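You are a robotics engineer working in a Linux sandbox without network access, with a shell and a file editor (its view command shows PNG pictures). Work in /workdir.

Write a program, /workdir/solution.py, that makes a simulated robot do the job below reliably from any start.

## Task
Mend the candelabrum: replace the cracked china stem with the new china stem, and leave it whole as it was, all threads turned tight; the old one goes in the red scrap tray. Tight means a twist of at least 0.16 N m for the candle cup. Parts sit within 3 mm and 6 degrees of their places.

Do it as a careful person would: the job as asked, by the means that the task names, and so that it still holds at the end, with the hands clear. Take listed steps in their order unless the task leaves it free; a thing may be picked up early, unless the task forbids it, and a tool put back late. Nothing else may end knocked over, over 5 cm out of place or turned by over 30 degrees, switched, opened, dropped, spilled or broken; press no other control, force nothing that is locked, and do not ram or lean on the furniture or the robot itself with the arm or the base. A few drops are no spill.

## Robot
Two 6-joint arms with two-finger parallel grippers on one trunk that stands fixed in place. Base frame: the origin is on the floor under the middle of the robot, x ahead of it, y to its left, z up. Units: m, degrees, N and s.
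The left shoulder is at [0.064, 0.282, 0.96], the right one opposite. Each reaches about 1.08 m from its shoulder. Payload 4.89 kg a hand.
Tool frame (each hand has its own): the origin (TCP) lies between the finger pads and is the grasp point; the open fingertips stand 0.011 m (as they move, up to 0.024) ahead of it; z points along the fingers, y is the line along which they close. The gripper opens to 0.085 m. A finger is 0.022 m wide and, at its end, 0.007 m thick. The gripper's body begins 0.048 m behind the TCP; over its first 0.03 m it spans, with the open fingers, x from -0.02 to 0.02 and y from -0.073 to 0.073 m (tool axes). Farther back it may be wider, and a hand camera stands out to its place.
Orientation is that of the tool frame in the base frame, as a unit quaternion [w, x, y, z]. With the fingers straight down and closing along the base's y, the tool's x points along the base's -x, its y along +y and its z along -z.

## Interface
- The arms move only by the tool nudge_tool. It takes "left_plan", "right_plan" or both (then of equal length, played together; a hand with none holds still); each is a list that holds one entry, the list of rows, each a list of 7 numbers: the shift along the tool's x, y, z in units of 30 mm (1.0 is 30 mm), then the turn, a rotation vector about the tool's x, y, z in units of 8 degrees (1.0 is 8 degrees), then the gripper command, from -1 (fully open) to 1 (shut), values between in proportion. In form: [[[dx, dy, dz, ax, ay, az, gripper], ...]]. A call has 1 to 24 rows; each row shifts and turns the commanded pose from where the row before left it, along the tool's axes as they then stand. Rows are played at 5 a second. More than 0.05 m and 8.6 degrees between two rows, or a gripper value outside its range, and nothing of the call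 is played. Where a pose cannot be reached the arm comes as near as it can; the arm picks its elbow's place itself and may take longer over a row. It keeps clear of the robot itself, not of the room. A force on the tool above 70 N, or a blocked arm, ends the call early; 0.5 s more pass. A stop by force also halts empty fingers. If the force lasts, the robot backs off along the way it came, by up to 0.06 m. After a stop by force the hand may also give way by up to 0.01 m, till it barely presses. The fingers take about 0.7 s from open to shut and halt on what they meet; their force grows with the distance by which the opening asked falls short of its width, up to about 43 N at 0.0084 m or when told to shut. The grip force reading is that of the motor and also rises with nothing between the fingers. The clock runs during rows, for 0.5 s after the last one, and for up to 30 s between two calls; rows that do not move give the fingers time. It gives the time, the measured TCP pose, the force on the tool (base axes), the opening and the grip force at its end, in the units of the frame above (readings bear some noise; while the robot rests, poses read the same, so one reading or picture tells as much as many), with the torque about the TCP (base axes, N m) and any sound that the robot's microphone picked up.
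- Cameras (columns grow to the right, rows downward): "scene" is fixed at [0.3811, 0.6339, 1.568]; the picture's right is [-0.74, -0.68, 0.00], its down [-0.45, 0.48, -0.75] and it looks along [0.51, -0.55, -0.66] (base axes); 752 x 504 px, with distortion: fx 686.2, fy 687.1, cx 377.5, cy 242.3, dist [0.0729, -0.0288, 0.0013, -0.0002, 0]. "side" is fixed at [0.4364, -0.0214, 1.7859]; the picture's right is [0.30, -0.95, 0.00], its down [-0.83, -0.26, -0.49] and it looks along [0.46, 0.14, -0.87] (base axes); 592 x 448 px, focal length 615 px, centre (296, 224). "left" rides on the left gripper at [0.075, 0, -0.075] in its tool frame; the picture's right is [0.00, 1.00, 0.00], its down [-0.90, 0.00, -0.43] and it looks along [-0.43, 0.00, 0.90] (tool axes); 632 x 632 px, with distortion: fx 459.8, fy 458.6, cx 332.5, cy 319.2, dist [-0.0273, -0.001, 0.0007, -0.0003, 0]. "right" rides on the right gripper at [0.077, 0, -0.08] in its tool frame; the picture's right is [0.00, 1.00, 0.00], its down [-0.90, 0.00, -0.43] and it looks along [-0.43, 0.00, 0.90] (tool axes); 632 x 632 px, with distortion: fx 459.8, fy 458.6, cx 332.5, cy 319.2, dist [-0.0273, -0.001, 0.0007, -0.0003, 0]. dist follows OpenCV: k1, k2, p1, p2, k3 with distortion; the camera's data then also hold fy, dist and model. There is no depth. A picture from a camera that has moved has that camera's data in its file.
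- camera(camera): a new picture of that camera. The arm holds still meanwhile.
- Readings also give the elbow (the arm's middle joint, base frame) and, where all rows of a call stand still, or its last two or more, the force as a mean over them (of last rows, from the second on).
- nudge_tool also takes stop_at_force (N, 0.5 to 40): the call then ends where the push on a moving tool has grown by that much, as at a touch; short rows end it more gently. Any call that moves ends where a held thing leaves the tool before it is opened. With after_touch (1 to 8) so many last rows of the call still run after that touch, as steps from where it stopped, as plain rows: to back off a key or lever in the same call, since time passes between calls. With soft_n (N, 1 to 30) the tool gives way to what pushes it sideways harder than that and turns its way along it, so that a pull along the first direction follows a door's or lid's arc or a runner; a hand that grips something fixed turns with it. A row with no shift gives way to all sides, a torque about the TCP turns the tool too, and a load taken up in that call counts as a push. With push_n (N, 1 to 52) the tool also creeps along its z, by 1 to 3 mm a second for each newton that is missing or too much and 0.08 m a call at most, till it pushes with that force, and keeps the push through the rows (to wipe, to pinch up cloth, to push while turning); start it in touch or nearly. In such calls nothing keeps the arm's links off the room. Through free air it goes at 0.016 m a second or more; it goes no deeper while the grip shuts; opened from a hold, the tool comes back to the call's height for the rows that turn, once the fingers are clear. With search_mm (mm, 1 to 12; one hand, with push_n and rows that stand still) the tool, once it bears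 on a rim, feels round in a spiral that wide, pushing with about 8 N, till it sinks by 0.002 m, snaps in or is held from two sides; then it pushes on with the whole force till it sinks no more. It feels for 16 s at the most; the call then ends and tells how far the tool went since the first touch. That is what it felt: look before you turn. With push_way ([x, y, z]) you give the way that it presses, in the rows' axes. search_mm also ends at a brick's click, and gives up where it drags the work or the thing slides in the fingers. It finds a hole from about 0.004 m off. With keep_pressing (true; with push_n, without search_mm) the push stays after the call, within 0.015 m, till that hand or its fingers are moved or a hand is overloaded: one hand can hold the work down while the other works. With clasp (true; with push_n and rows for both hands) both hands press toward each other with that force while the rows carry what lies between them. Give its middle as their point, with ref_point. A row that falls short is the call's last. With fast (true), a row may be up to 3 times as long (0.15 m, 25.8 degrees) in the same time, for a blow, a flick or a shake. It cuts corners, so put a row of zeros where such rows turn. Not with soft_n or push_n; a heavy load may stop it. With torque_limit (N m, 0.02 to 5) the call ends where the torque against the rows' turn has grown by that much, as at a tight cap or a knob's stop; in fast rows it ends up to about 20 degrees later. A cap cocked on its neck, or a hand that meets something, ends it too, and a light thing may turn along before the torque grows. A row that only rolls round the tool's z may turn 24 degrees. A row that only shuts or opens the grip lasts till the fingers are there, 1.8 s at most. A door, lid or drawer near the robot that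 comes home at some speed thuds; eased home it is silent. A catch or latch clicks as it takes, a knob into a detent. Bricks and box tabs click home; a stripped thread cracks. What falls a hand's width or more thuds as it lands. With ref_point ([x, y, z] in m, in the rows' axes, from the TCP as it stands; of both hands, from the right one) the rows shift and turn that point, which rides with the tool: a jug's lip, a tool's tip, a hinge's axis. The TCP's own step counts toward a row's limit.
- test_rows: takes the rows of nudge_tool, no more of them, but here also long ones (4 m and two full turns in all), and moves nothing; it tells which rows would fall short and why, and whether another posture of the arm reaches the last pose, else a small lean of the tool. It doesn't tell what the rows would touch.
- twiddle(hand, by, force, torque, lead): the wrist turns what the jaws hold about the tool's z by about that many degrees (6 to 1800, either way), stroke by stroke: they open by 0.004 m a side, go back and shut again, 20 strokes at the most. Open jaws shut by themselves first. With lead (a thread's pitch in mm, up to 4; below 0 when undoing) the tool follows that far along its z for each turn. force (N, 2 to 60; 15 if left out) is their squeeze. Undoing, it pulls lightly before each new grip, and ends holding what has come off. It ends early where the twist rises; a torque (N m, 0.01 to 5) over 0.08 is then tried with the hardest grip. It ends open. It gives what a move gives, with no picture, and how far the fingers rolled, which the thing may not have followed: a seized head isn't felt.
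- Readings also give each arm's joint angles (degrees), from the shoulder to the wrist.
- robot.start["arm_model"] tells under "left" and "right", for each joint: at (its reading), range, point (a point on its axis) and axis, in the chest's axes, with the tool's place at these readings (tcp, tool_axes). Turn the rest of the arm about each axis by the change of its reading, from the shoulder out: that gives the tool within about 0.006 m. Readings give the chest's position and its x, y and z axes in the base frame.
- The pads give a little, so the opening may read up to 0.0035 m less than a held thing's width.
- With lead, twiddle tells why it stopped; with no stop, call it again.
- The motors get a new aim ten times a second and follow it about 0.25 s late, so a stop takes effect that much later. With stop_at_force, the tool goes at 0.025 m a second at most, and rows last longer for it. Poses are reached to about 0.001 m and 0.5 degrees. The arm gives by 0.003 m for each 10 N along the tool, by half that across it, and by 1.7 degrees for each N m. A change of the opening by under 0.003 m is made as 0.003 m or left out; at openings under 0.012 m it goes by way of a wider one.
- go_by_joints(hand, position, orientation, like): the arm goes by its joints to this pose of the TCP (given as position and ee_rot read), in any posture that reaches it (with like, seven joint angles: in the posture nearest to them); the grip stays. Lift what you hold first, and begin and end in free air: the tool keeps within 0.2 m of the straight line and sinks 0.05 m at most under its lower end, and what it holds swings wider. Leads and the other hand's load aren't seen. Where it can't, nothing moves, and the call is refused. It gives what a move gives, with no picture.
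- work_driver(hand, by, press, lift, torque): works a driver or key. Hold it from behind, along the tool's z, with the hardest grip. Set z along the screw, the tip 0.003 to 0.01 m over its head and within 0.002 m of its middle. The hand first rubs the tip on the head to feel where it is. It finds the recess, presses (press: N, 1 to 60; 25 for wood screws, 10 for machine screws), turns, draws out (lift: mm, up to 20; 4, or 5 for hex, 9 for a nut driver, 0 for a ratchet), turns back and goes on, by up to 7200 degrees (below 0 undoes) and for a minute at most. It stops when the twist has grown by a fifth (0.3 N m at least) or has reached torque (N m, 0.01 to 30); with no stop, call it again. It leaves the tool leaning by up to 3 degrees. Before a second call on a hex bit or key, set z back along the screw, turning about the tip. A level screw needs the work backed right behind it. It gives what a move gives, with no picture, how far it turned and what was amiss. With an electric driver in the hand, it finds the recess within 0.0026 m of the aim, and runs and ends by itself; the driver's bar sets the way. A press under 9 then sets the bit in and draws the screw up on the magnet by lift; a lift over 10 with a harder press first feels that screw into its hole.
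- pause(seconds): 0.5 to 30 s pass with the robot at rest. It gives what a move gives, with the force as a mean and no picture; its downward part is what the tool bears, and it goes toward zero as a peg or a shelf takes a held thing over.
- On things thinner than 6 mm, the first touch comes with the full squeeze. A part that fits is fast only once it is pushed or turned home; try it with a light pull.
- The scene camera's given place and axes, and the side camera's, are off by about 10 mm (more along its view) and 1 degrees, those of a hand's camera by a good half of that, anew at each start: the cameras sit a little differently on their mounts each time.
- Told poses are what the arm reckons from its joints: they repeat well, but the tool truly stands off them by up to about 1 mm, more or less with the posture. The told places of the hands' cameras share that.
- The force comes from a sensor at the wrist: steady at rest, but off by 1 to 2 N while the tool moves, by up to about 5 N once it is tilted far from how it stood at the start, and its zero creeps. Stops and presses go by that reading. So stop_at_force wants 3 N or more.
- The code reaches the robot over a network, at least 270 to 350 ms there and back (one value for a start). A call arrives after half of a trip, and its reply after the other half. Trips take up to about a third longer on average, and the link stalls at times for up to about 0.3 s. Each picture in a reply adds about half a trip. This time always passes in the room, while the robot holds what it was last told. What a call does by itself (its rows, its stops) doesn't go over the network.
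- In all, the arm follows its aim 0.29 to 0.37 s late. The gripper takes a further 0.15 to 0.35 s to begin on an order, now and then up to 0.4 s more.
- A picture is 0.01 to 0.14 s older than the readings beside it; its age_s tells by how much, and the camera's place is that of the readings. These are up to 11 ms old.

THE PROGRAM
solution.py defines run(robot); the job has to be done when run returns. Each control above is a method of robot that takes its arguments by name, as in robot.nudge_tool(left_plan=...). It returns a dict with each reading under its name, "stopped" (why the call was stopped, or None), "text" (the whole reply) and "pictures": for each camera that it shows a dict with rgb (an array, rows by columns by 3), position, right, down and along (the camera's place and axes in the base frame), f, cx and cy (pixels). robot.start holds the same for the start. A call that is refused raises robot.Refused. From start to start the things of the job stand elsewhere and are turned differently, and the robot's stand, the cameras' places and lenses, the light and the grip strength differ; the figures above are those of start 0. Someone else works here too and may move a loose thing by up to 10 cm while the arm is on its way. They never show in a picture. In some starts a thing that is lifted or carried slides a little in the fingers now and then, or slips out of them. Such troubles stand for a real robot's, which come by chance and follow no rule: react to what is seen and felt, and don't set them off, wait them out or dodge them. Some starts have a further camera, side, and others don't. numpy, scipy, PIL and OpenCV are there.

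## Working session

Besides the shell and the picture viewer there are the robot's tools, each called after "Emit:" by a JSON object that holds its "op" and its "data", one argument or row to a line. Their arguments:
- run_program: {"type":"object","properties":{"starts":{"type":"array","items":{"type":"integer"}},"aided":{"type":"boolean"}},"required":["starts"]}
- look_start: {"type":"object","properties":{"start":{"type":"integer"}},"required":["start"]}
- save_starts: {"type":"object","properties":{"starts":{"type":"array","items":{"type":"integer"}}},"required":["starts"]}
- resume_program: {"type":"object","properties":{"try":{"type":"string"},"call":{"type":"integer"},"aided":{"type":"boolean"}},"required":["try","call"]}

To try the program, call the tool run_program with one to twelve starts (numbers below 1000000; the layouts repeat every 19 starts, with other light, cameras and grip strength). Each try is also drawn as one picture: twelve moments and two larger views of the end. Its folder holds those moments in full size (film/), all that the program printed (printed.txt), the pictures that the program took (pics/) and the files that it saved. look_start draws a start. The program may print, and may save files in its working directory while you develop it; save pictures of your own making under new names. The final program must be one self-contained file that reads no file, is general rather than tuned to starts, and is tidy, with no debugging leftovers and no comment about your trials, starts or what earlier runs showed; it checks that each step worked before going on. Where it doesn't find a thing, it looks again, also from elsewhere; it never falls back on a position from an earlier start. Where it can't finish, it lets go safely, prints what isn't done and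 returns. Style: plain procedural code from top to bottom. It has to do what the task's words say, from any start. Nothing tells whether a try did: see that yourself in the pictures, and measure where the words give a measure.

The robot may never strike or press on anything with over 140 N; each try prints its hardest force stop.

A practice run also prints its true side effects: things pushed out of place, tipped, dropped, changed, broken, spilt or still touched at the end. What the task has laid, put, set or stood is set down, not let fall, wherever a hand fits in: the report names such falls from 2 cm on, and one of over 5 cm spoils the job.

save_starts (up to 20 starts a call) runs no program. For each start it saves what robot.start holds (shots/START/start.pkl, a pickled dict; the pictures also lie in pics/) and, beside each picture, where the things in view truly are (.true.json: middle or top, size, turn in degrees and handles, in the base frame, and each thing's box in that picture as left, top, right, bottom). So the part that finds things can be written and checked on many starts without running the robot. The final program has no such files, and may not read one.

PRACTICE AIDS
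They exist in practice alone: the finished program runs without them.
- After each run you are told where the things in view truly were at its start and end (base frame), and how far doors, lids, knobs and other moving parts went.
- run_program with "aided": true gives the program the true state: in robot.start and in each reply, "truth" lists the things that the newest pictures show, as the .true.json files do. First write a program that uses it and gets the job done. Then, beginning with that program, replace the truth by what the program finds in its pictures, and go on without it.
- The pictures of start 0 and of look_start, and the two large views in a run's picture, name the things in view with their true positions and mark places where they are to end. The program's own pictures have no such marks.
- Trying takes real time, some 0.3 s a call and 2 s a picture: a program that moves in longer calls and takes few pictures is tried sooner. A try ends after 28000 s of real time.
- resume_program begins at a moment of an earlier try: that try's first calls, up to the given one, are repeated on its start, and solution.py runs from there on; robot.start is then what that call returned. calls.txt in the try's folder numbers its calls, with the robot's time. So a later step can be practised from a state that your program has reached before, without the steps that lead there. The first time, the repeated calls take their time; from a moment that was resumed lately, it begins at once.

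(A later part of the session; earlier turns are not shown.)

```bash
cd /workdir && cat src/a_head.py src/b_vision.py
```

```text
"""Mend the candelabrum with the left arm and its hand camera.

The parts are bodies of revolution. They are found, on the board and in the fingers, by fitting
their outlines to the edges in the pictures. A pose is a pair (position, rotation matrix).
"""
import cv2
import numpy as np
from scipy.optimize import least_squares
from scipy.spatial import cKDTree
from scipy.spatial.transform import Rotation

FELT = 0.769
UP = np.array([0.0, 0.0, 1.0])
SHOULDER = np.array([0.06, 0.42, 0.96])

# Half sections in mm, as (radius, height): out along the underside, up the outside, in over the top.
SECTIONS = {
    'marble': [(0, 0), (60.7, 0), (61.4, 3), (61.4, 17.5), (60.1, 20.6), (57.2, 23), (50, 23.5), (0, 23.5)],
    'plate': [(0, 23.5), (32.1, 23.5), (25.3, 27.5), (15.7, 34), (0, 34)],
    'rod': [(0, 34), (3.6, 34), (3.9, 177.2), (3, 179.1), (1.8, 179.7), (0, 180)],
    'stem': [(4.4, 0), (15.7, 0), (17, 5.7), (13.4, 9.1), (13.6, 12), (18.4, 17), (21.4, 22.4), (22.6, 29.6),
             (21.4, 37.7), (17.9, 45.5), (13.8, 53.5), (11.6, 60.6), (11.1, 67), (13.3, 71.7), (15, 74.8),
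             (14.8, 78), (14.1, 80), (4.4, 80), (4.4, 0)],
    'collar': [(4.4, 0), (17.3, 0), (17.9, 10.3), (11.9, 16.4), (4.4, 16.4), (4.4, 0)],
    'hub': [(4.4, 0), (14.7, 0), (14.1, 23.3), (4.4, 23.3), (4.4, 0)],
    'socket': [(0, 14), (7.3, 16.4), (23.9, 25.8), (23.9, 26.5), (12.1, 23.2), (12.5, 51.7), (14.9, 56), (14.9, 56.6),
               (10.6, 56.6), (10.8, 32.5), (0, 32.5)],
    'pan': [(4.4, 0), (12, 0), (27.1, 5.2), (27.5, 14.2), (25.9, 14.2), (25.3, 7.8), (11.9, 6), (11, 13.8),
            (4.4, 13.8), (4.4, 0)],
    'cup': [(0, 0), (10.9, 0), (11.8, 2), (11.1, 5.3), (13.4, 11.7), (13.8, 38.5), (16, 42.2), (16, 42.7),
            (10.6, 42.7), (10.7, 19.5), (0, 19.5)],
}
SPAN = 0.094
BODIES = {
    'foot': [('marble', 0), ('plate', 0), ('rod', 0)],
    'old stem': [('stem', 0)],
    'new stem': [('stem', 0)],
    'collar': [('collar', 0)],
    'arm piece': [('hub', 0), ('socket', SPAN), ('socket', -SPAN)],
    'drip pan': [('pan', 0)],
    'candle cup': [('cup', 0)],
}
# Height of each part's base over the foot's when it is in its place, and of the rod's tip.
SEAT = {'foot': 0.0, 'old stem': 0.034, 'new stem': 0.034, 'collar': 0.114, 'arm piece': 0.130, 'drip pan': 0.154,
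        'candle cup': 0.168}
ROD_TIP = 0.180
UPPER_PARTS = ('collar', 'arm piece', 'drip pan', 'candle cup')
# Where each part is gripped: its width and height there, how far ahead of the TCP that lies, and the hand's pitch.
# The stems are taken aslant, so that the rod passes by the palm.
GRIP = {'old stem': (0.029, 0.074, 0, 40), 'new stem': (0.029, 0.074, 0, 40), 'collar': (0.036, 0.008, 0.0165, 0),
        'arm piece': (0.029, 0.013, 0.012, 0), 'drip pan': (0.052, 0.0097, 0.0125, 0), 'candle cup': (0.031, 0.028, 0.0075, 0)}
CUP_HOLD = sum(GRIP['candle cup'][1:3])
# The tilts at which a fallen part may come to rest, and where along the board each part waits.
TILTS = {'old stem': (99, 77), 'new stem': (99, 77), 'collar': (90, 180), 'arm piece': (82, -82), 'drip pan': (180,),
         'candle cup': (87, 180)}
WAITING = {'old stem': (-0.03, -0.15), 'new stem': (-0.03, -0.15), 'collar': (0.045, 0.22), 'arm piece': (0.0, 0.345),
           'drip pan': (-0.075, 0.225), 'candle cup': (-0.012, 0.225)}
# Small sideways shifts that ease a part which catches on the rod.
ASIDE = list(0.0008 * np.array([(0, 0, 0), (1, 0, 0), (-1, 0, 0), (0, 1, 0), (0, -1, 0)]))
THREAD_PITCH = 0.00125
TIGHT, FIRM = 0.2, 0.34
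GOOD_MATCH = 0.55
RED = 0.45
MAP_X, MAP_Y = np.meshgrid(np.arange(0.5, 1.12, 0.002), np.arange(-0.5, 0.85, 0.002), indexing='ij')

state = {}


class Slipped(Exception):
    """The part has left the fingers."""


class Stuck(Exception):
    """The job cannot be carried on."""


# ---------------------------------------------------------------- geometry

def turn(axis, degrees):
    return Rotation.from_euler(axis, degrees, degrees=True).as_matrix()


def unit(v):
    return v / np.maximum(np.linalg.norm(v, axis=-1, keepdims=True), 1e-12)


def compose(a, b):
    return a[0] + a[1] @ b[0], a[1] @ b[1]


def invert(a):
    return -a[1].T @ a[0], a[1].T


def shifted(pose, by):
    return pose[0] + by, pose[1]


def attitude(yaw, pitch=0):
    """The hand with its fingers down, swung forward by pitch and turned by yaw."""
    return turn('z', yaw) @ turn('y', -pitch) @ np.diag([-1.0, 1.0, -1.0])


def heading(rotation):
    return np.degrees(np.arctan2(-rotation[0, 1], rotation[1, 1]))


def angle(a, b):
    return np.degrees(np.arccos(np.clip(a @ b, -1, 1)))


def difference(a, b):
    """The distance and the angle between two poses."""
    return np.linalg.norm(a[0] - b[0]), np.degrees(Rotation.from_matrix(a[1].T @ b[1]).magnitude())


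def square(reach, step, axes=np.eye(3)[:2]):
    """A grid of shifts in the plane of two axes, the shortest first."""
    line = np.arange(-round(reach / step), round(reach / step) + 1) * step
    grid = np.stack(np.meshgrid(line, line), -1).reshape(-1, 2)
    return grid[np.argsort(np.hypot(*grid.T), kind='stable')] @ axes


def fingertip(width):
    """How far the fingertips stand ahead of the TCP at this opening."""
    return np.sqrt(0.05715 ** 2 - (width / 2 - 0.0055) ** 2) - 0.033


# ---------------------------------------------------------------- outlines

def make_shape(section):
    """Points along the rings and flanks of a section, and a grid of where it is solid."""
    p = np.array(section) / 1000
    step = np.diff(p, axis=0)
    length = np.linalg.norm(step, axis=1)
    normal = unit(step[:, ::-1] * [1, -1])
    rings, flanks = [], []
    for i in range(1, len(step)):
        count = int(np.clip(p[i, 0] / 0.00025, 24, 120))
        rings += [(i, a) for a in np.arange(count) * 2 * np.pi / count]
    for i in np.flatnonzero(np.abs(normal[:, 0]) > 0.1):
        count = int(np.ceil(length[i] / 0.0015))
        flanks += [(i, (k + 0.5) / count, side) for k in range(count) for side in (-1, 1)]
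    solid = np.zeros((800, 280), np.uint8)
    both = np.r_[p, p[::-1] * [-1, 1]] if p[0, 0] == 0 else p
    cv2.fillPoly(solid, [np.round(both * 4000 + [0, 8]).astype(np.int32)], 1)
    middle = (p[:, 1].min() + p[:, 1].max()) / 2
    dense = np.concatenate([np.linspace(a, b, int(d / 0.01) + 1, endpoint=False) for a, b, d in zip(p, p[1:], length)])
    skin = [(r * np.cos(a), r * np.sin(a), z) for r, z in dense
            for a in np.linspace(0, 2 * np.pi, 4 * int(r / 0.006) + 4, endpoint=False)]
    return {'p': p, 'step': step, 'normal': normal, 'rings': np.array(rings), 'flanks': np.array(flanks),
            'sharp': np.r_[False, (normal[1:] * normal[:-1]).sum(1) < 0.75],
            'solid': cv2.erode(solid, np.ones((5, 5), np.uint8)), 'middle': middle,
            'size': np.hypot(p[:, 0], p[:, 1] - middle).max(), 'skin': np.array(skin)}


SHAPES = {name: make_shape(section) for name, section in SECTIONS.items()}


def shapes_of(things):
    return [(SHAPES[shape], compose(pose, (np.array([x, 0, 0]), np.eye(3))))
            for name, pose in things.items() for shape, x in BODIES[name]]


def skin_of(things):
    """Points on the surfaces of things, the arm piece's two arms included."""
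    points = [shape['skin'] @ pose[1].T + pose[0] for shape, pose in shapes_of(things)]
    if 'arm piece' in things:
        arms = np.array([(x, 0, z) for x in np.linspace(-SPAN, SPAN, 20) for z in (0.005, 0.03)])
        points.append(arms @ things['arm piece'][1].T + things['arm piece'][0])
    return np.concatenate(points + [np.zeros((0, 3))])


def shape_outline(shape, pose, eye):
    """Points and directions of the creases and contours that a shape turns toward the eye."""
    eye = pose[1].T @ (eye - pose[0])
    away, bearing = max(np.hypot(eye[0], eye[1]), 1e-6), np.arctan2(eye[1], eye[0])
    p, normal = shape['p'], shape['normal']
    level = normal[:, 1] * (eye[2] - p[:-1, 1]) - normal[:, 0] * p[:-1, 0]
    i, a = shape['rings'][:, 0].astype(int), shape['rings'][:, 1]
    before, after = (normal[k, 0] * away * np.cos(a) + level[k] > 0 for k in (i - 1, i))
    keep = (before != after) | (before & shape['sharp'][i])
    i, a = i[keep], a[keep] + bearing
    points = [np.c_[p[i, 0] * np.cos(a), p[i, 0] * np.sin(a), p[i, 1]]]
    ways = [np.c_[-np.sin(a), np.cos(a), 0 * a]]
    i = shape['flanks'][:, 0].astype(int)
    cosine = -level[i] / (normal[i, 0] * away)
    keep = np.abs(cosine) < 1
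    i, along, side = i[keep], shape['flanks'][keep, 1:2], shape['flanks'][keep, 2]
    a = bearing + side * np.arccos(cosine[keep])
    for store, q in ((points, p[i] + along * shape['step'][i]), (ways, unit(shape['step'][i]))):
        store.append(np.c_[q[:, 0] * np.cos(a), q[:, 0] * np.sin(a), q[:, 1]])
    return np.concatenate(points) @ pose[1].T + pose[0], np.concatenate(ways) @ pose[1].T


def behind_shape(points, eye, shape, pose):
    start, ray = (points - pose[0]) @ pose[1], unit(eye - points) @ pose[1]
    to_middle = shape['middle'] * UP - start
    nearest = (to_middle * ray).sum(1)
    half = np.sqrt(np.maximum(shape['size'] ** 2 - (to_middle ** 2).sum(1) + nearest ** 2, 0))
    hidden = (half > 0) & (nearest + half > 0)
    reach = np.linspace(np.maximum(nearest - half, 0)[hidden], (nearest + half)[hidden], 48)
    q = start[hidden] + reach[..., None] * ray[hidden]
    row = np.clip(np.round(q[..., 2] * 4000 + 8), 0, 799).astype(int)
    column = np.clip(np.round(np.hypot(q[..., 0], q[..., 1]) * 4000), 0, 279).astype(int)
    hidden[hidden] = shape['solid'][row, column].any(0)
    return hidden


def in_view(picture, points):
    """Which points lie within the picture and clear of the gripper."""
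    position, rotation = picture['tool']
    eye, local = (picture['eye'] - position) @ rotation, (points - position) @ rotation
    pixels = project(picture, points)
    free = ((pixels > 6) & (pixels < np.array(picture['rgb'].shape[1::-1]) - 7)).all(-1)
    free &= (points - picture['eye']) @ picture['axes'][:, 2] > 0.02
    half, tip = picture['width'] / 2, fingertip(picture['width'])
    for x in (0.02, 0.012, 0.0, -0.012):
        share = (eye[0] - x) / np.maximum(eye[0] - local[..., 0], 1e-6)
        y = np.abs(eye[1] + share * (local[..., 1] - eye[1]))
        z = eye[2] + share * (local[..., 2] - eye[2])
        end = tip + 0.002 if x < 0.02 else tip - 0.04
        finger = (y > half - 0.001) & (z < end) & (y < half + 0.012 + 0.7 * np.maximum(tip - 0.02 - z, 0))
        free &= (share > 1) | ~(finger | (z < -0.045))
    return free


def project(picture, points):
    local = (points - picture['eye']) @ picture['axes']
    return local[..., :2] / np.maximum(local[..., 2:], 1e-3) * picture['focal'] + picture['centre']


def outline(picture, things, others):
    """The visible outline points of things, each with the direction across it in the picture."""
    own = shapes_of(things)
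    points, ways = map(np.concatenate, zip(*(shape_outline(*s, picture['eye']) for s in own)))
    keep = in_view(picture, points)
    for shape, pose in own + shapes_of(others):
        keep[keep] = ~behind_shape(points[keep], picture['eye'], shape, pose)
    points, ways = points[keep], ways[keep]
    along = unit(project(picture, points + 1e-4 * ways) - project(picture, points))
    return points, along[:, ::-1] * [1, -1]


def edge_field(rgb, blur):
    """The colour gradient as (strength squared, and that times cosine and sine of twice its direction)."""
    rgb = rgb.astype(np.float32)
    light = cv2.blur(cv2.blur(rgb.mean(2), (21, 21)), (21, 21))[..., None] + 25
    gy, gx = np.gradient(cv2.GaussianBlur(rgb, (0, 0), blur), axis=(0, 1)) * (blur / light)
    return np.dstack([(gx * gx + gy * gy).sum(2), (gx * gx - gy * gy).sum(2), (2 * gx * gy).sum(2)])


def edge_at(field, pixels, across):
    """Squared gradient at pixels (tries by points by 2): all of it, and its surplus in the given directions."""
    f = cv2.remap(field, pixels.astype(np.float32), None, cv2.INTER_LINEAR)
    return f[..., 0], f[..., 1] * (across[:, 0] ** 2 - across[:, 1] ** 2) + f[..., 2] * 2 * across.prod(1)


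def agreement(field, pixels, across):
    """From 1 on a clear edge that runs the right way, over 0 on a plain surface, to -1."""
    whole, surplus = edge_at(field, pixels, across)
    return surplus / (whole + 0.04 ** 2)


def moved(things, pivot, shift, spin=np.zeros(3)):
    rotation = Rotation.from_rotvec(spin).as_matrix()
    return {name: (pivot + shift + rotation @ (p - pivot), rotation @ r) for name, (p, r) in things.items()}


def sweep(pictures, things, others, shifts):
    """Try all shifts of things; give the best one's agreement with the pictures and the shifted things."""
    total, count = np.zeros(len(shifts)), 0
    for picture in pictures:
        points, across = outline(picture, things, others)
        if len(points) > 20:
            every = slice(None, None, len(points) // 250 + 1)
            pixels = project(picture, points[every] + shifts[:, None])
            total += agreement(picture['coarse'], pixels, across[every]).mean(1) * len(points)
            count += len(points)
    best = total.argmax()
    return total[best] / max(count, 100), moved(things, np.zeros(3), shifts[best])


def refine(pictures, things, others, slack, axes=np.eye(3)):
    """Draw the outline of things onto the nearest edges. They move as one; slack says how freely along
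    (mm) and about (degrees) the axes. Gives the agreement and the moved things."""
    slack = np.array(slack) * np.repeat([0.001, np.pi / 180], 3)
    pivot = next(iter(things.values()))[0]
    state = np.zeros(6)
    now = things
    for reach in (5, 4, 3, 2, 2, 2):
        slopes, gaps, weights = [np.zeros((0, 6))], [[]], [[]]
        for picture in pictures:
            points, across = outline(picture, now, others)
            if len(points) < 20:
                continue
            pixels = project(picture, points)
            offsets = np.arange(-reach, reach + 0.1, 0.25)
            whole, surplus = edge_at(picture['fine'], pixels + offsets[:, None, None] * across, across)
            strength = np.sqrt(np.maximum(surplus, 0))
            peak = (strength[1:-1] >= strength[:-2]) & (strength[1:-1] > strength[2:])
            rating = peak * strength[1:-1] / (1 + (offsets[1:-1, None] / reach * 2) ** 2)
            best, each = rating.argmax(0) + 1, np.arange(len(points))
            centroid = np.maximum(strength - 0.8 * strength[best, each], 0) * (np.abs(offsets[:, None] - offsets[best]) < 1.1)
            gaps.append((centroid * offsets[:, None]).sum(0) / (centroid.sum(0) + 1e-9))
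            weights.append((rating.max(0) > 0) * (np.maximum(surplus, 0) / (whole + 0.04 ** 2))[best, each] ** 2)
            arm = points - pivot - axes @ (state * slack)[:3]
            motions = [a + 0 * arm for a in axes.T] + [np.cross(a, arm) for a in axes.T]
            slopes.append(np.stack([((project(picture, points + 1e-5 * m) - pixels) * across).sum(1) / 1e-5
                                    for m in motions], 1) * slack)
        slopes, gaps, weights = map(np.concatenate, (slopes, gaps, weights))
        change = np.zeros(6)
        for _ in range(4):
            trust = 0.2 * weights / (1 + ((gaps - slopes @ change) / (0.35 * reach)) ** 2)
            change = np.linalg.solve(slopes.T * trust @ slopes + np.eye(6), slopes.T @ (trust * gaps) - state)
        state += change
        now = moved(things, pivot, axes @ (state * slack)[:3], axes @ (state * slack)[3:])
    return match(pictures, now, others), now


def match(pictures, things, others):
    """Mean agreement of the outline of things with the pictures; low where little of it is in view."""
    total, count = 0.0, 0
    for picture in pictures:
        points, across = outline(picture, things, others)
        if len(points):
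            pixels = project(picture, points) + np.array([-0.8, 0, 0.8])[:, None, None] * across
            total += agreement(picture['fine'], pixels, across).max(0).sum()
            count += len(points)
    return total / max(count, 60)


# ---------------------------------------------------------------- the camera

def told_camera(raw):
    u, _, v = np.linalg.svd(np.array([raw['right'], raw['down'], raw['along']], float).T)
    return np.array(raw['position'], float), u @ v


def develop(raw, told_mount, width):
    """A picture free of distortion, with its edges and with the hand's pose and opening at the time."""
    focal, centre = np.array([raw['f'], raw.get('fy', raw['f'])]), np.array([raw['cx'], raw['cy']])
    lens = np.array([[focal[0], 0, centre[0]], [0, focal[1], centre[1]], [0, 0, 1]])
    rgb = cv2.undistort(np.ascontiguousarray(raw['rgb'], np.uint8), lens, np.array(raw.get('dist', [0] * 5), float))
    eye, axes = told_camera(raw)
    return {'rgb': rgb, 'focal': focal, 'centre': centre, 'eye': eye, 'axes': axes, 'width': width,
            'tool': compose((eye, axes), invert(told_mount)),
            'fine': edge_field(rgb, 1.0), 'coarse': edge_field(rgb, 2.0)}


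def features(picture):
    grey = cv2.createCLAHE(2.0, (6, 6)).apply(cv2.cvtColor(picture['rgb'], cv2.COLOR_RGB2GRAY))
    mask = np.full(grey.shape, 255, np.uint8)
    top, side = int(0.6 * grey.shape[0]), int(0.3 * grey.shape[1])
    mask[top:, :side] = mask[top:, -side:] = 0
    spots, looks = cv2.SIFT_create(2000, contrastThreshold=0.02).detectAndCompute(grey, mask)
    rays = (np.array([s.pt for s in spots]) - picture['centre']) / picture['focal']
    return np.c_[rays, np.ones(len(rays))], np.sqrt(looks / looks.sum(1, keepdims=True))


def calibrate(pictures):
    """The camera's true pose on the hand: the one for which the rays to matching features meet."""
    found = [features(p) for p in pictures]
    views, rays = [], []
    for i, a in enumerate(pictures):
        for j, b in enumerate(pictures[:i]):
            alike = found[i][1] @ found[j][1].T
            planes = unit(np.cross(a['eye'] - b['eye'], found[i][0] @ a['axes'].T))
            alike[np.abs(planes @ b['axes'] @ found[j][0].T) > 0.06] = 0
            each, best, back = np.arange(len(alike)), alike.argmax(1), alike.argmax(0)
            first = alike[each, best]
            alike[each, best] = 0
            sure = (back[best] == each) & (1 - first < 0.55 * (1 - alike.max(1))) & (first > 0.9)
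            views += [(i, j)] * sure.sum()
            rays.append(np.stack([found[i][0][sure], found[j][0][best[sure]]], 1))
    views, rays = np.array(views), np.concatenate(rays)
    positions, rotations = (np.array([p['tool'][k] for p in pictures])[views] for k in (0, 1))
    guess = compose(invert(pictures[0]['tool']), (pictures[0]['eye'], pictures[0]['axes']))

    def mount(x):
        return compose(guess, (x[:3], Rotation.from_rotvec(x[3:]).as_matrix()))

    def misses(x):
        place, axes = mount(x)
        eyes = positions + rotations @ place
        ways = np.einsum('nkij,nkj->nki', rotations, rays @ axes.T)
        planes = np.cross((eyes[:, 0] - eyes[:, 1])[:, None], ways)
        return pictures[0]['focal'][0] * (planes[:, 0] * ways[:, 1]).sum(1) / np.sqrt((planes ** 2).sum((1, 2)))

    x = np.zeros(6)
    for tolerance in (4.0, 1.0):
        x = least_squares(misses, x, loss='cauchy', f_scale=tolerance, x_scale=0.01).x
    return mount(x), int((np.abs(misses(x)) < 1).sum())
```

```bash
cd /workdir && cat src/c_arm.py src/d_find.py
```

```text
# ---------------------------------------------------------------- room for the arm

def arm_links(pose):
    """Elbow, forearm end and the two wrist joints of the left arm at this hand pose; None if out of reach."""
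    wrist = pose[0] - 0.242 * pose[1][:, 2]
    out = wrist - SHOULDER
    bearing = np.arctan2(out[1], out[0]) + np.arcsin(0.134 / max(np.hypot(out[0], out[1]), 0.2))
    side = np.array([-np.sin(bearing), np.cos(bearing), 0])
    inner = wrist - 0.1 * unit(np.cross(pose[1][:, 2], side))
    end = inner + 0.127 * side
    span = np.linalg.norm(end - SHOULDER)
    if not 0.25 < span < 0.813 or abs(heading(pose[1]) - np.degrees(bearing)) > 168:
        return None
    along = (span ** 2 + 0.425 ** 2 - 0.392 ** 2) / (2 * span)
    way = unit(end - SHOULDER)
    return SHOULDER + along * way + np.sqrt(0.425 ** 2 - along ** 2) * np.cross(way, side), end, inner, wrist


def toward(pose, shift):
    """The pose, shifted by as much of the shift as the arm reaches."""
    shares = (share for share in np.linspace(1, 0, 81) if arm_links(shifted(pose, share * shift)) is not None)
    return shifted(pose, next(shares, 0) * shift)


def backed(pose, distance):
    return toward(pose, -distance * pose[1][:, 2])


def finger_corners(pose, width):
    local = [(x, y * (width / 2 + 0.005), fingertip(width)) for x in (-0.011, 0.011) for y in (-1, 1)]
    return np.array(local) @ pose[1].T + pose[0]


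def room(pose, width, obstacles):
    """The gap that arm and hand keep from the obstacles, the table and what stands behind the board."""
    links = arm_links(pose)
    if links is None:
        return -1.0
    half, tip = width / 2, fingertip(width)
    fingers = [(0, y * (half + out), tip - back, radius) for y in (-1, 1)
               for out, back, radius in ((0.003, 0.009, 0.011), (0.004, 0.025, 0.012), (0.012, 0.045, 0.018))]
    body = [(0, y, -0.065, 0.024) for y in (-0.045, -0.02, 0.02, 0.045)] + [(0.078, 0, -0.085, 0.028)]
    balls = [(*(pose[0] + pose[1] @ ball[:3]), ball[3]) for ball in fingers + body]
    chain = (*links, pose[0] - 0.11 * pose[1][:, 2])
    for a, b, radius in zip(chain, chain[1:], (0.056, 0.056, 0.052, 0.045)):
        balls += [(*point, radius) for point in np.linspace(a, b, int(np.linalg.norm(b - a) / 0.025) + 2)]
    centres, radii = np.array(balls)[:, :3], np.array(balls)[:, 3]
    board = state['board']
    over_table = (centres[:, 0] + radii > board[0, 0] - 0.06) & (np.arange(len(balls)) >= len(fingers))
    behind = board[1, 0] + 0.02 + 0.4 * (centres[:, 2] - FELT) - centres[:, 0] - radii
    return min((obstacles.query(centres)[0] - radii).min(), (centres[:, 2] - radii - FELT)[over_table].min(initial=1),
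               behind[centres[:, 2] - radii < FELT + 0.3].min(initial=1))


def room_to_leave(pose, name, obstacles, back):
    """The gap for a hand that opens round a part and draws back from it."""
    gap = room(pose, GRIP[name][0] + 0.02, obstacles)
    return min(gap, room(backed(pose, back), GRIP[name][0] + 0.02, obstacles)) if gap > 0 else gap


def roomiest(choices, measure, enough=0.012):
    """The first choice that leaves room enough, else the one that leaves most; None if all would touch."""
    best, most = None, 0.0
    for choice in choices:
        gap = measure(choice)
        if gap >= enough:
            return choice
        if gap > most:
            best, most = choice, gap
    return best


def yaws_toward(point):
    """Headings of the hand, those first that point from the shoulder to this place."""
    straight = np.degrees(np.arctan2(point[1] - SHOULDER[1], point[0] - SHOULDER[0]))
    return straight + np.array(sorted(range(-180, 180, 10), key=abs))


# ---------------------------------------------------------------- motion

def hand(side='left'):
    w, x, y, z = state['reply'][side + '_ee_rot']
    return np.array(state['reply'][side + '_position']), Rotation.from_quat([x, y, z, w]).as_matrix()


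def row(shift=(0, 0, 0), degrees=(0, 0, 0)):
    return [*(np.array(shift) / 0.03).tolist(), *(np.array(degrees) / 8).tolist(), 1 - 2 * state['opening'] / 0.085]


def rows_between(a, b, step):
    """Rows along a straight line; the heading changes without winding the wrist past its stop."""
    yaw, swing = heading(a[1]), heading(b[1]) - heading(a[1])
    lean = turn('z', -yaw) @ a[1]
    bend = Rotation.from_matrix(lean.T @ turn('z', -yaw - swing) @ b[1]).as_rotvec()
    count = int(max(np.linalg.norm(b[0] - a[0]) / step, (abs(swing) + np.degrees(np.linalg.norm(bend))) / 8)) + 1
    poses = [(a[0] + s * (b[0] - a[0]), turn('z', yaw + s * swing) @ lean @ Rotation.from_rotvec(s * bend).as_matrix())
             for s in np.linspace(0, 1, count + 1)]
    steps = [compose(invert(p), q) for p, q in zip(poses, poses[1:])]
    return [row(shift, np.degrees(Rotation.from_matrix(rotation).as_rotvec())) for shift, rotation in steps]


def play(rows, side='left', **options):
    """Play rows; tells whether they were stopped."""
    for i in range(0, len(rows), 24):
        reply = state['reply'] = state['robot'].nudge_tool(**{side + '_plan': [rows[i:i + 24]]}, **options)
        if state['held'] and reply['left_width'] < 0.008:
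            raise Slipped
        if reply['stopped']:
            return True
    return False


def move(*poses, step=0.04, **options):
    path = (hand(), *poses)
    rows = [r for a, b in zip(path, path[1:]) for r in rows_between(a, b, step)]
    return play(rows + [row()] * 2, **options)


def settle(pose, step=0.02):
    """Move, and take out what is left of the error."""
    for _ in range(3):
        move(pose, step=step)
        off, askew = difference(pose, hand())
        if off < 0.0006 and askew < 0.4:
            return


def set_fingers(opening):
    state['opening'] = float(min(opening, 0.085))
    play([row()])


def roll(degrees, each=22.5, **options):
    count = max(int(np.ceil(abs(degrees) / each)), 1)
    return play([row(degrees=(0, 0, degrees / count))] * count, **options)


def held_at(pose):
    return {state['held']: compose(pose, state['in hand'])} if state['held'] else {}


def aloft(pose):
    """The pose, raised till fingers and part pass over everything on the board, as far as the arm reaches."""
    lowest = np.r_[finger_corners(pose, state['opening']), skin_of(held_at(pose))][:, 2].min()
    rise = skin_of(state['things'])[:, 2].max(initial=FELT + ROD_TIP) + 0.02 - lowest
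    return toward(pose, max(rise, 0) * UP)


def travel(goal):
    """Up, across and down."""
    if move(aloft(hand()), aloft(goal), goal, step=0.025 if state['held'] else 0.04):
        move(shifted(hand(), 0.02 * UP))
        return False
    return True


def lower(goal, **options):
    """Feel down to where the held part should come to rest; gives how far above that it stopped."""
    if not move(shifted(goal, 0.006 * UP), step=0.004, stop_at_force=8, **options):
        move(shifted(goal, -0.005 * UP), step=0.001, stop_at_force=5, **options)
    return hand()[0][2] - goal[0][2]


# ---------------------------------------------------------------- finding things

def look():
    raw = state['robot'].camera(camera='left')['pictures']['left']
    return mounted(develop(raw, state['told mount'], state['reply']['left_width']))


def mounted(picture):
    picture['eye'], picture['axes'] = compose(picture['tool'], state['mount'])
    return picture


def look_from(target, distance, yaw, pitch):
    """A picture with target a little above its middle, clear of the fingers; from nearer if need be."""
    rotation = attitude(yaw, pitch)
    place, axes = state['mount']
    for away in np.arange(distance, 0.15, -0.02):
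        pose = target - away * rotation @ unit(axes @ [0, -0.12, 1]) - rotation @ place, rotation
        if arm_links(pose) is not None:
            travel(aloft(pose))
            return [look()]
    return []


def top_view(picture, height):
    """Blueness, redness and brightness of a level plane on the map's grid; NaN where it is not seen."""
    points = np.dstack([MAP_X, MAP_Y, np.full(MAP_X.shape, height)])
    rgb = cv2.remap(cv2.GaussianBlur(picture['rgb'], (0, 0), 1), project(picture, points).astype(np.float32), None,
                    cv2.INTER_LINEAR)
    r, g, b = np.where(in_view(picture, points), np.log(rgb.transpose(2, 0, 1) + 10.0), np.nan)
    return b - r, r - 2 * g + b, g


def largest(mask):
    _, labels, stats, _ = cv2.connectedComponentsWithStats(mask.astype(np.uint8))
    return labels == 1 + stats[1:, cv2.CC_STAT_AREA].argmax() if len(stats) > 1 else mask


def map_points(mask, height):
    return np.c_[MAP_X[mask], MAP_Y[mask], np.full(mask.sum(), height)]


def on_board(points, margin):
    low, high = state['board']
    return ((points[..., :2] > low + margin) & (points[..., :2] < high - margin)).all(-1)


def map_board(pictures):
    """Find the board's corners, and for each spot on it the share of the views in which it is covered."""
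    blue, red, bright = np.stack([top_view(p, FELT + 0.004) for p in pictures], 1)
    bluest = np.nan_to_num(blue, nan=-9).max(0)
    felt = largest(bluest > 0.08)
    if felt.sum() < 15000:
        return False
    shade = np.median(bluest[felt])
    corners = np.percentile(map_points(largest(bluest > 0.5 * shade), 0)[:, :2], [0.1, 99.9], axis=0)
    bare = (blue > 0.3 * shade) & (bright < np.nanmedian(bright[:, felt]) + 0.5) | (red > RED)
    seen = np.isfinite(blue).sum(0)
    state['board'] = corners
    state['covered'] = (1 - bare.sum(0) / np.maximum(seen, 1)) * on_board(np.dstack([MAP_X, MAP_Y]), 0.004) * (seen > 0)
    return True


def find_tray(pictures):
    """The tray's outline: what shows red both at the height of its floor and at that of its rim."""
    red = np.zeros(MAP_X.shape, bool)
    for picture in pictures:
        red |= (top_view(picture, FELT + 0.003)[1] > RED) & (top_view(picture, FELT + 0.024)[1] > RED)
    red &= on_board(np.dstack([MAP_X, MAP_Y]), -0.1)
    red = largest(cv2.morphologyEx(red.astype(np.uint8), cv2.MORPH_OPEN, np.ones((3, 3), np.uint8)) > 0)
    if red.sum() < 1500:
        return False
    box = cv2.minAreaRect((1000 * map_points(red, 0)[:, :2]).astype(np.float32))
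    if not (110 < min(box[1]) < 145 and 135 < max(box[1]) < 175):
        return False
    state['tray'] = cv2.boxPoints(box)
    return True


def tray_middle():
    return np.r_[state['tray'].mean(0) / 1000, FELT + 0.004]


def tray_rim():
    corners = np.c_[state['tray'] / 1000, np.full(4, FELT + 0.02)]
    return np.linspace(corners, np.roll(corners, 1, 0), 20).reshape(-1, 3)


def tray_below(picture):
    """Whether the tray's floor shows all round the part that is held over it."""
    floor = tray_middle() + square(0.04, 0.004)
    seen = in_view(picture, floor)
    for shape, pose in shapes_of(held_at(picture['tool'])):
        seen &= ~behind_shape(floor, picture['eye'], shape, pose)
    column, line = project(picture, floor[seen]).round().astype(int).T
    r, g, b = np.log(picture['rgb'][line, column].T + 10.0)
    return (r - 2 * g + b > 0.6 * RED).sum() > 0.8 * max(seen.sum(), 20)


def depth_in_tray(point):
    return cv2.pointPolygonTest(state['tray'], (1000 * float(point[0]), 1000 * float(point[1])), True) / 1000


def apart_from(*names):
    return {name: pose for name, pose in state['things'].items() if name not in names}


def on_rod(name, height=None):
    return state['things']['foot'][0] + (SEAT[name] if height is None else height) * UP


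def refit(names, pictures, reach):
    """Look for these things, as one, near where they were last seen; tells whether they are there."""
    things = {name: state['things'][name] for name in names}
    others = {**apart_from(*names), **held_at(pictures[0]['tool'])}
    rotation = things[names[0]][1]
    spin = 3 * ('arm piece' in names)
    if names[0] in state['stack']:
        slack = (3, 3, 0.2, 0, 0, spin)
    elif rotation[2, 2] > 0.99 and names != ['arm piece']:
        slack = (3, 3, 0.3, 0, 0, 0)
    else:
        slack = (3, 3, 1, 3, 3, 3)
    guess = things
    if reach > 0.02:
        tiles = [moved(things, np.zeros(3), shift) for shift in square(reach, 0.03)]
        guess = max((sweep(pictures, t, others, square(0.016, 0.002)) for t in tiles), key=lambda t: t[0])[1]
    guess = sweep(pictures, guess, others, square(min(reach, 0.012), 0.001))[1]
    score, found = max((refine(pictures, start, others, slack) for start in (things, guess)), key=lambda t: t[0])
    unmoved = difference(found[names[0]], things[names[0]])[0] < 0.002
    if score < GOOD_MATCH - 0.1 * unmoved:
        return False
    state['things'].update(found)
    return True


def is_there(name, pictures, reach=0.012):
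    """Look for a part near where it was last seen, on the rod or off it."""
    if name not in state['things']:
        return False
    if name not in state['stack']:
        return refit([name], pictures, reach)
    return refit(state['stack'], pictures, reach) and refit([name], pictures, 0.001)


def lying(name, spot, tilt, yaw):
    """The pose of a part that rests, so tilted and turned, with its middle over this spot."""
    rotation = turn('z', yaw) @ turn('x', tilt)
    skin = skin_of({name: (np.zeros(3), rotation)})
    middle = (skin.min(0) + skin.max(0)) / 2
    return spot - np.array([middle[0], middle[1], skin[:, 2].min()]), rotation


def find_loose(name, pictures):
    """Search for a part wherever the felt is covered by something unknown, and on the rod."""
    state['things'].pop(name, None)
    others = dict(state['things'])
    spots = map_points(cv2.erode((state['covered'] > 0.55).astype(np.uint8), np.ones((3, 3), np.uint8)) > 0, FELT)
    spots = spots[cKDTree(skin_of(others)[:, :2]).query(spots[:, :2])[0] > 0.008]
    spots = np.unique(np.round(spots[:, :2] / 0.02), axis=0) * 0.02
    spots = [np.array([x, y, FELT + 0.004 * (depth_in_tray((x, y)) > 0)]) for x, y in spots]
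    best = 0, None
    if SEAT[name] > SEAT[state['stack'][-1]]:
        guess = {name: (on_rod(name), turn('z', state['arms yaw']))}
        guess = sweep(pictures, guess, others, np.arange(0, ROD_TIP - SEAT[name], 0.001)[:, None] * UP)[1]
        best = refine(pictures, guess, others, (0.5, 0.5, 1, 2, 2, 3))
    for tilts in ((0,), TILTS[name]):
        if best[0] > 0.65:
            break
        poses = [lying(name, np.zeros(3), tilt, yaw) for tilt in tilts
                 for yaw in (range(0, 360, 12) if tilt % 180 else range(0, 180, 4) if name == 'arm piece' else [0])]
        rough = []
        for spot in spots:
            nearest = sorted(pictures, key=lambda p: (not in_view(p, spot), np.linalg.norm(p['eye'] - spot)))[:2]
            rough += [sweep(nearest, {name: shifted(pose, spot)}, {}, square(0.012, 0.002)) for pose in poses]
        for _, guess in sorted(rough, key=lambda t: -t[0])[:8]:
            guess = sweep(pictures, guess, others, square(0.004, 0.001))[1]
            guess = refine(pictures, guess, others, (3, 3, 2, 5, 5, 5))[1]
            best = max(best, refine(pictures, guess, others, (3, 3, 2, 5, 5, 5)), key=lambda t: t[0])
    if best[0] < GOOD_MATCH:
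        return False
    position, rotation = best[1][name]
    if rotation[2, 2] > 0.995 and name != 'arm piece':
        rotation = np.eye(3)
    state['things'][name] = position, rotation
    if np.hypot(*(position - on_rod(name))[:2]) < 0.004:
        state['stack'].append(name)
    return True


def rough_foot():
    """The middle of the largest round patch that is neither felt nor tray."""
    disc = cv2.getStructuringElement(cv2.MORPH_ELLIPSE, (59, 59)).astype(np.float32)
    fill = cv2.filter2D(state['covered'].astype(np.float32), -1, disc)
    return map_points(fill == fill.max(), FELT)[0]


def find_candelabrum(pictures):
    """Find the foot with what is on its rod, and which way the arms point."""
    things, foot = state['things'], rough_foot()
    round_parts = [name for name in state['stack'] if name != 'arm piece']
    old = things.get('foot', (foot,))[0]
    for name in state['stack']:
        things[name] = shifted(things.get(name, (foot + SEAT[name] * UP, np.eye(3))), foot - old)
    if not refit(round_parts, pictures, 0.03):
        return False
    if 'arm piece' not in state['stack']:
        return True
    yaws = heading(things['arm piece'][1]) + np.arange(-90, 90, 2)
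    tries = [sweep(pictures, {'arm piece': (on_rod('arm piece'), turn('z', yaw))}, {}, np.zeros((1, 3))) for yaw in yaws]
    things.update(max(tries, key=lambda t: t[0])[1])
    return refit(['arm piece'], pictures, 0.002)


def first_survey():
    """See the board, then the candelabrum from all round, and learn from that how the camera sits."""
    for height, pitch in ((1.17, 10), (1.2, 25)):
        pictures = []
        for y in (0.5, 0.2, -0.08):
            move((np.array([0.62, y, height]), attitude(0, pitch)))
            pictures.append(look())
        if map_board(pictures):
            break
    else:
        raise Stuck('the felt board was not found')
    middle = rough_foot() + 0.1 * UP
    views = (0.34, 45, 10), (0.3, 0, 35), (0.31, 0, 3), (0.34, -60, 5)
    around = [picture for view in views for picture in look_from(middle, *view)]
    state['mount'], count = calibrate(pictures + around)
    if count < 100:
        raise Stuck('the pictures show too little to tell how the camera sits')
    pictures = [mounted(p) for p in pictures + around]
    if map_board(pictures) and find_candelabrum(around):
        # What is left of the camera's offset shows as the candelabrum seeming to stand elsewhere in each view.
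        stack = {name: state['things'][name] for name in state['stack']}
        seen = [refine([p], stack, {}, (3, 3, 3, 0, 0, 0))[1]['foot'][0] - FELT * UP for p in around]
        terms = [np.c_[-p['tool'][1], np.eye(3)[:, :2]] for p in around]
        offset = np.linalg.lstsq(np.concatenate(terms), np.concatenate(seen), rcond=None)[0][:3]
        state['mount'] = shifted(state['mount'], offset)
    return [mounted(p) for p in pictures]


def survey_pictures(attempt):
    """Views of the whole board, from other places at each attempt."""
    middle = state['board'].mean(0)
    pictures = []
    for k, along in enumerate((0.32, 0.16, 0.0, -0.16, -0.32)):
        yaw = 25 * (-1) ** (k + attempt) - 20 * (along < 0)
        pictures += look_from(np.array([middle[0], middle[1] + along, FELT]), 0.4, yaw, 8 + 9 * (attempt % 3))
    return pictures


def take_stock(wanted, pictures=None):
    """Find everything anew; the wanted part, the candelabrum and the tray have to turn up."""
    missing = 'felt board'
    for attempt in range(3):
        if attempt or not pictures:
            set_fingers(0.085)
            pictures = survey_pictures(attempt)
        if not map_board(pictures):
            continue
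        if wanted in state['stack'] and wanted in state['things']:
            state['stack'].remove(wanted)
            del state['things'][wanted]
        if not find_tray(pictures) or not find_candelabrum(pictures):
            missing = 'tray or the candelabrum'
            continue
        lost = [name for name in state['things'] if name not in state['stack'] and not is_there(name, pictures)]
        for name in lost:
            del state['things'][name]
        for name in sorted({wanted, *lost} - set(state['things'])):
            find_loose(name, pictures)
        if wanted in state['things']:
            return
        missing = wanted
    raise Stuck(f'the {missing} was not found')


def see_held(picture):
    """Find how the part lies between the pads, where it may have slid or swung; tells whether it was seen."""
    tcp, axes = picture['tool']
    guess = held_at(picture['tool'])
    slack = (2, 0.5, 2, 1, 3, 1)
    best = refine([picture], guess, {}, slack, axes)
    swung = [moved(guess, tcp, np.zeros(3), np.radians(a) * axes[:, 1]) for a in range(-60, 61, 5)]
    rough = [sweep([picture], s, {}, square(0.024, 0.0015, axes.T[[0, 2]])) for s in swung]
    for _, other in sorted(rough, key=lambda t: -t[0])[:4]:
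        score, other = refine([picture], refine([picture], other, {}, slack, axes)[1], {}, slack, axes)
        if score > best[0] + 0.04:
            best = score, other
    if best[0] < 0.45:
        return False
    state['in hand'] = compose(invert(picture['tool']), best[1][state['held']])
    return True
```

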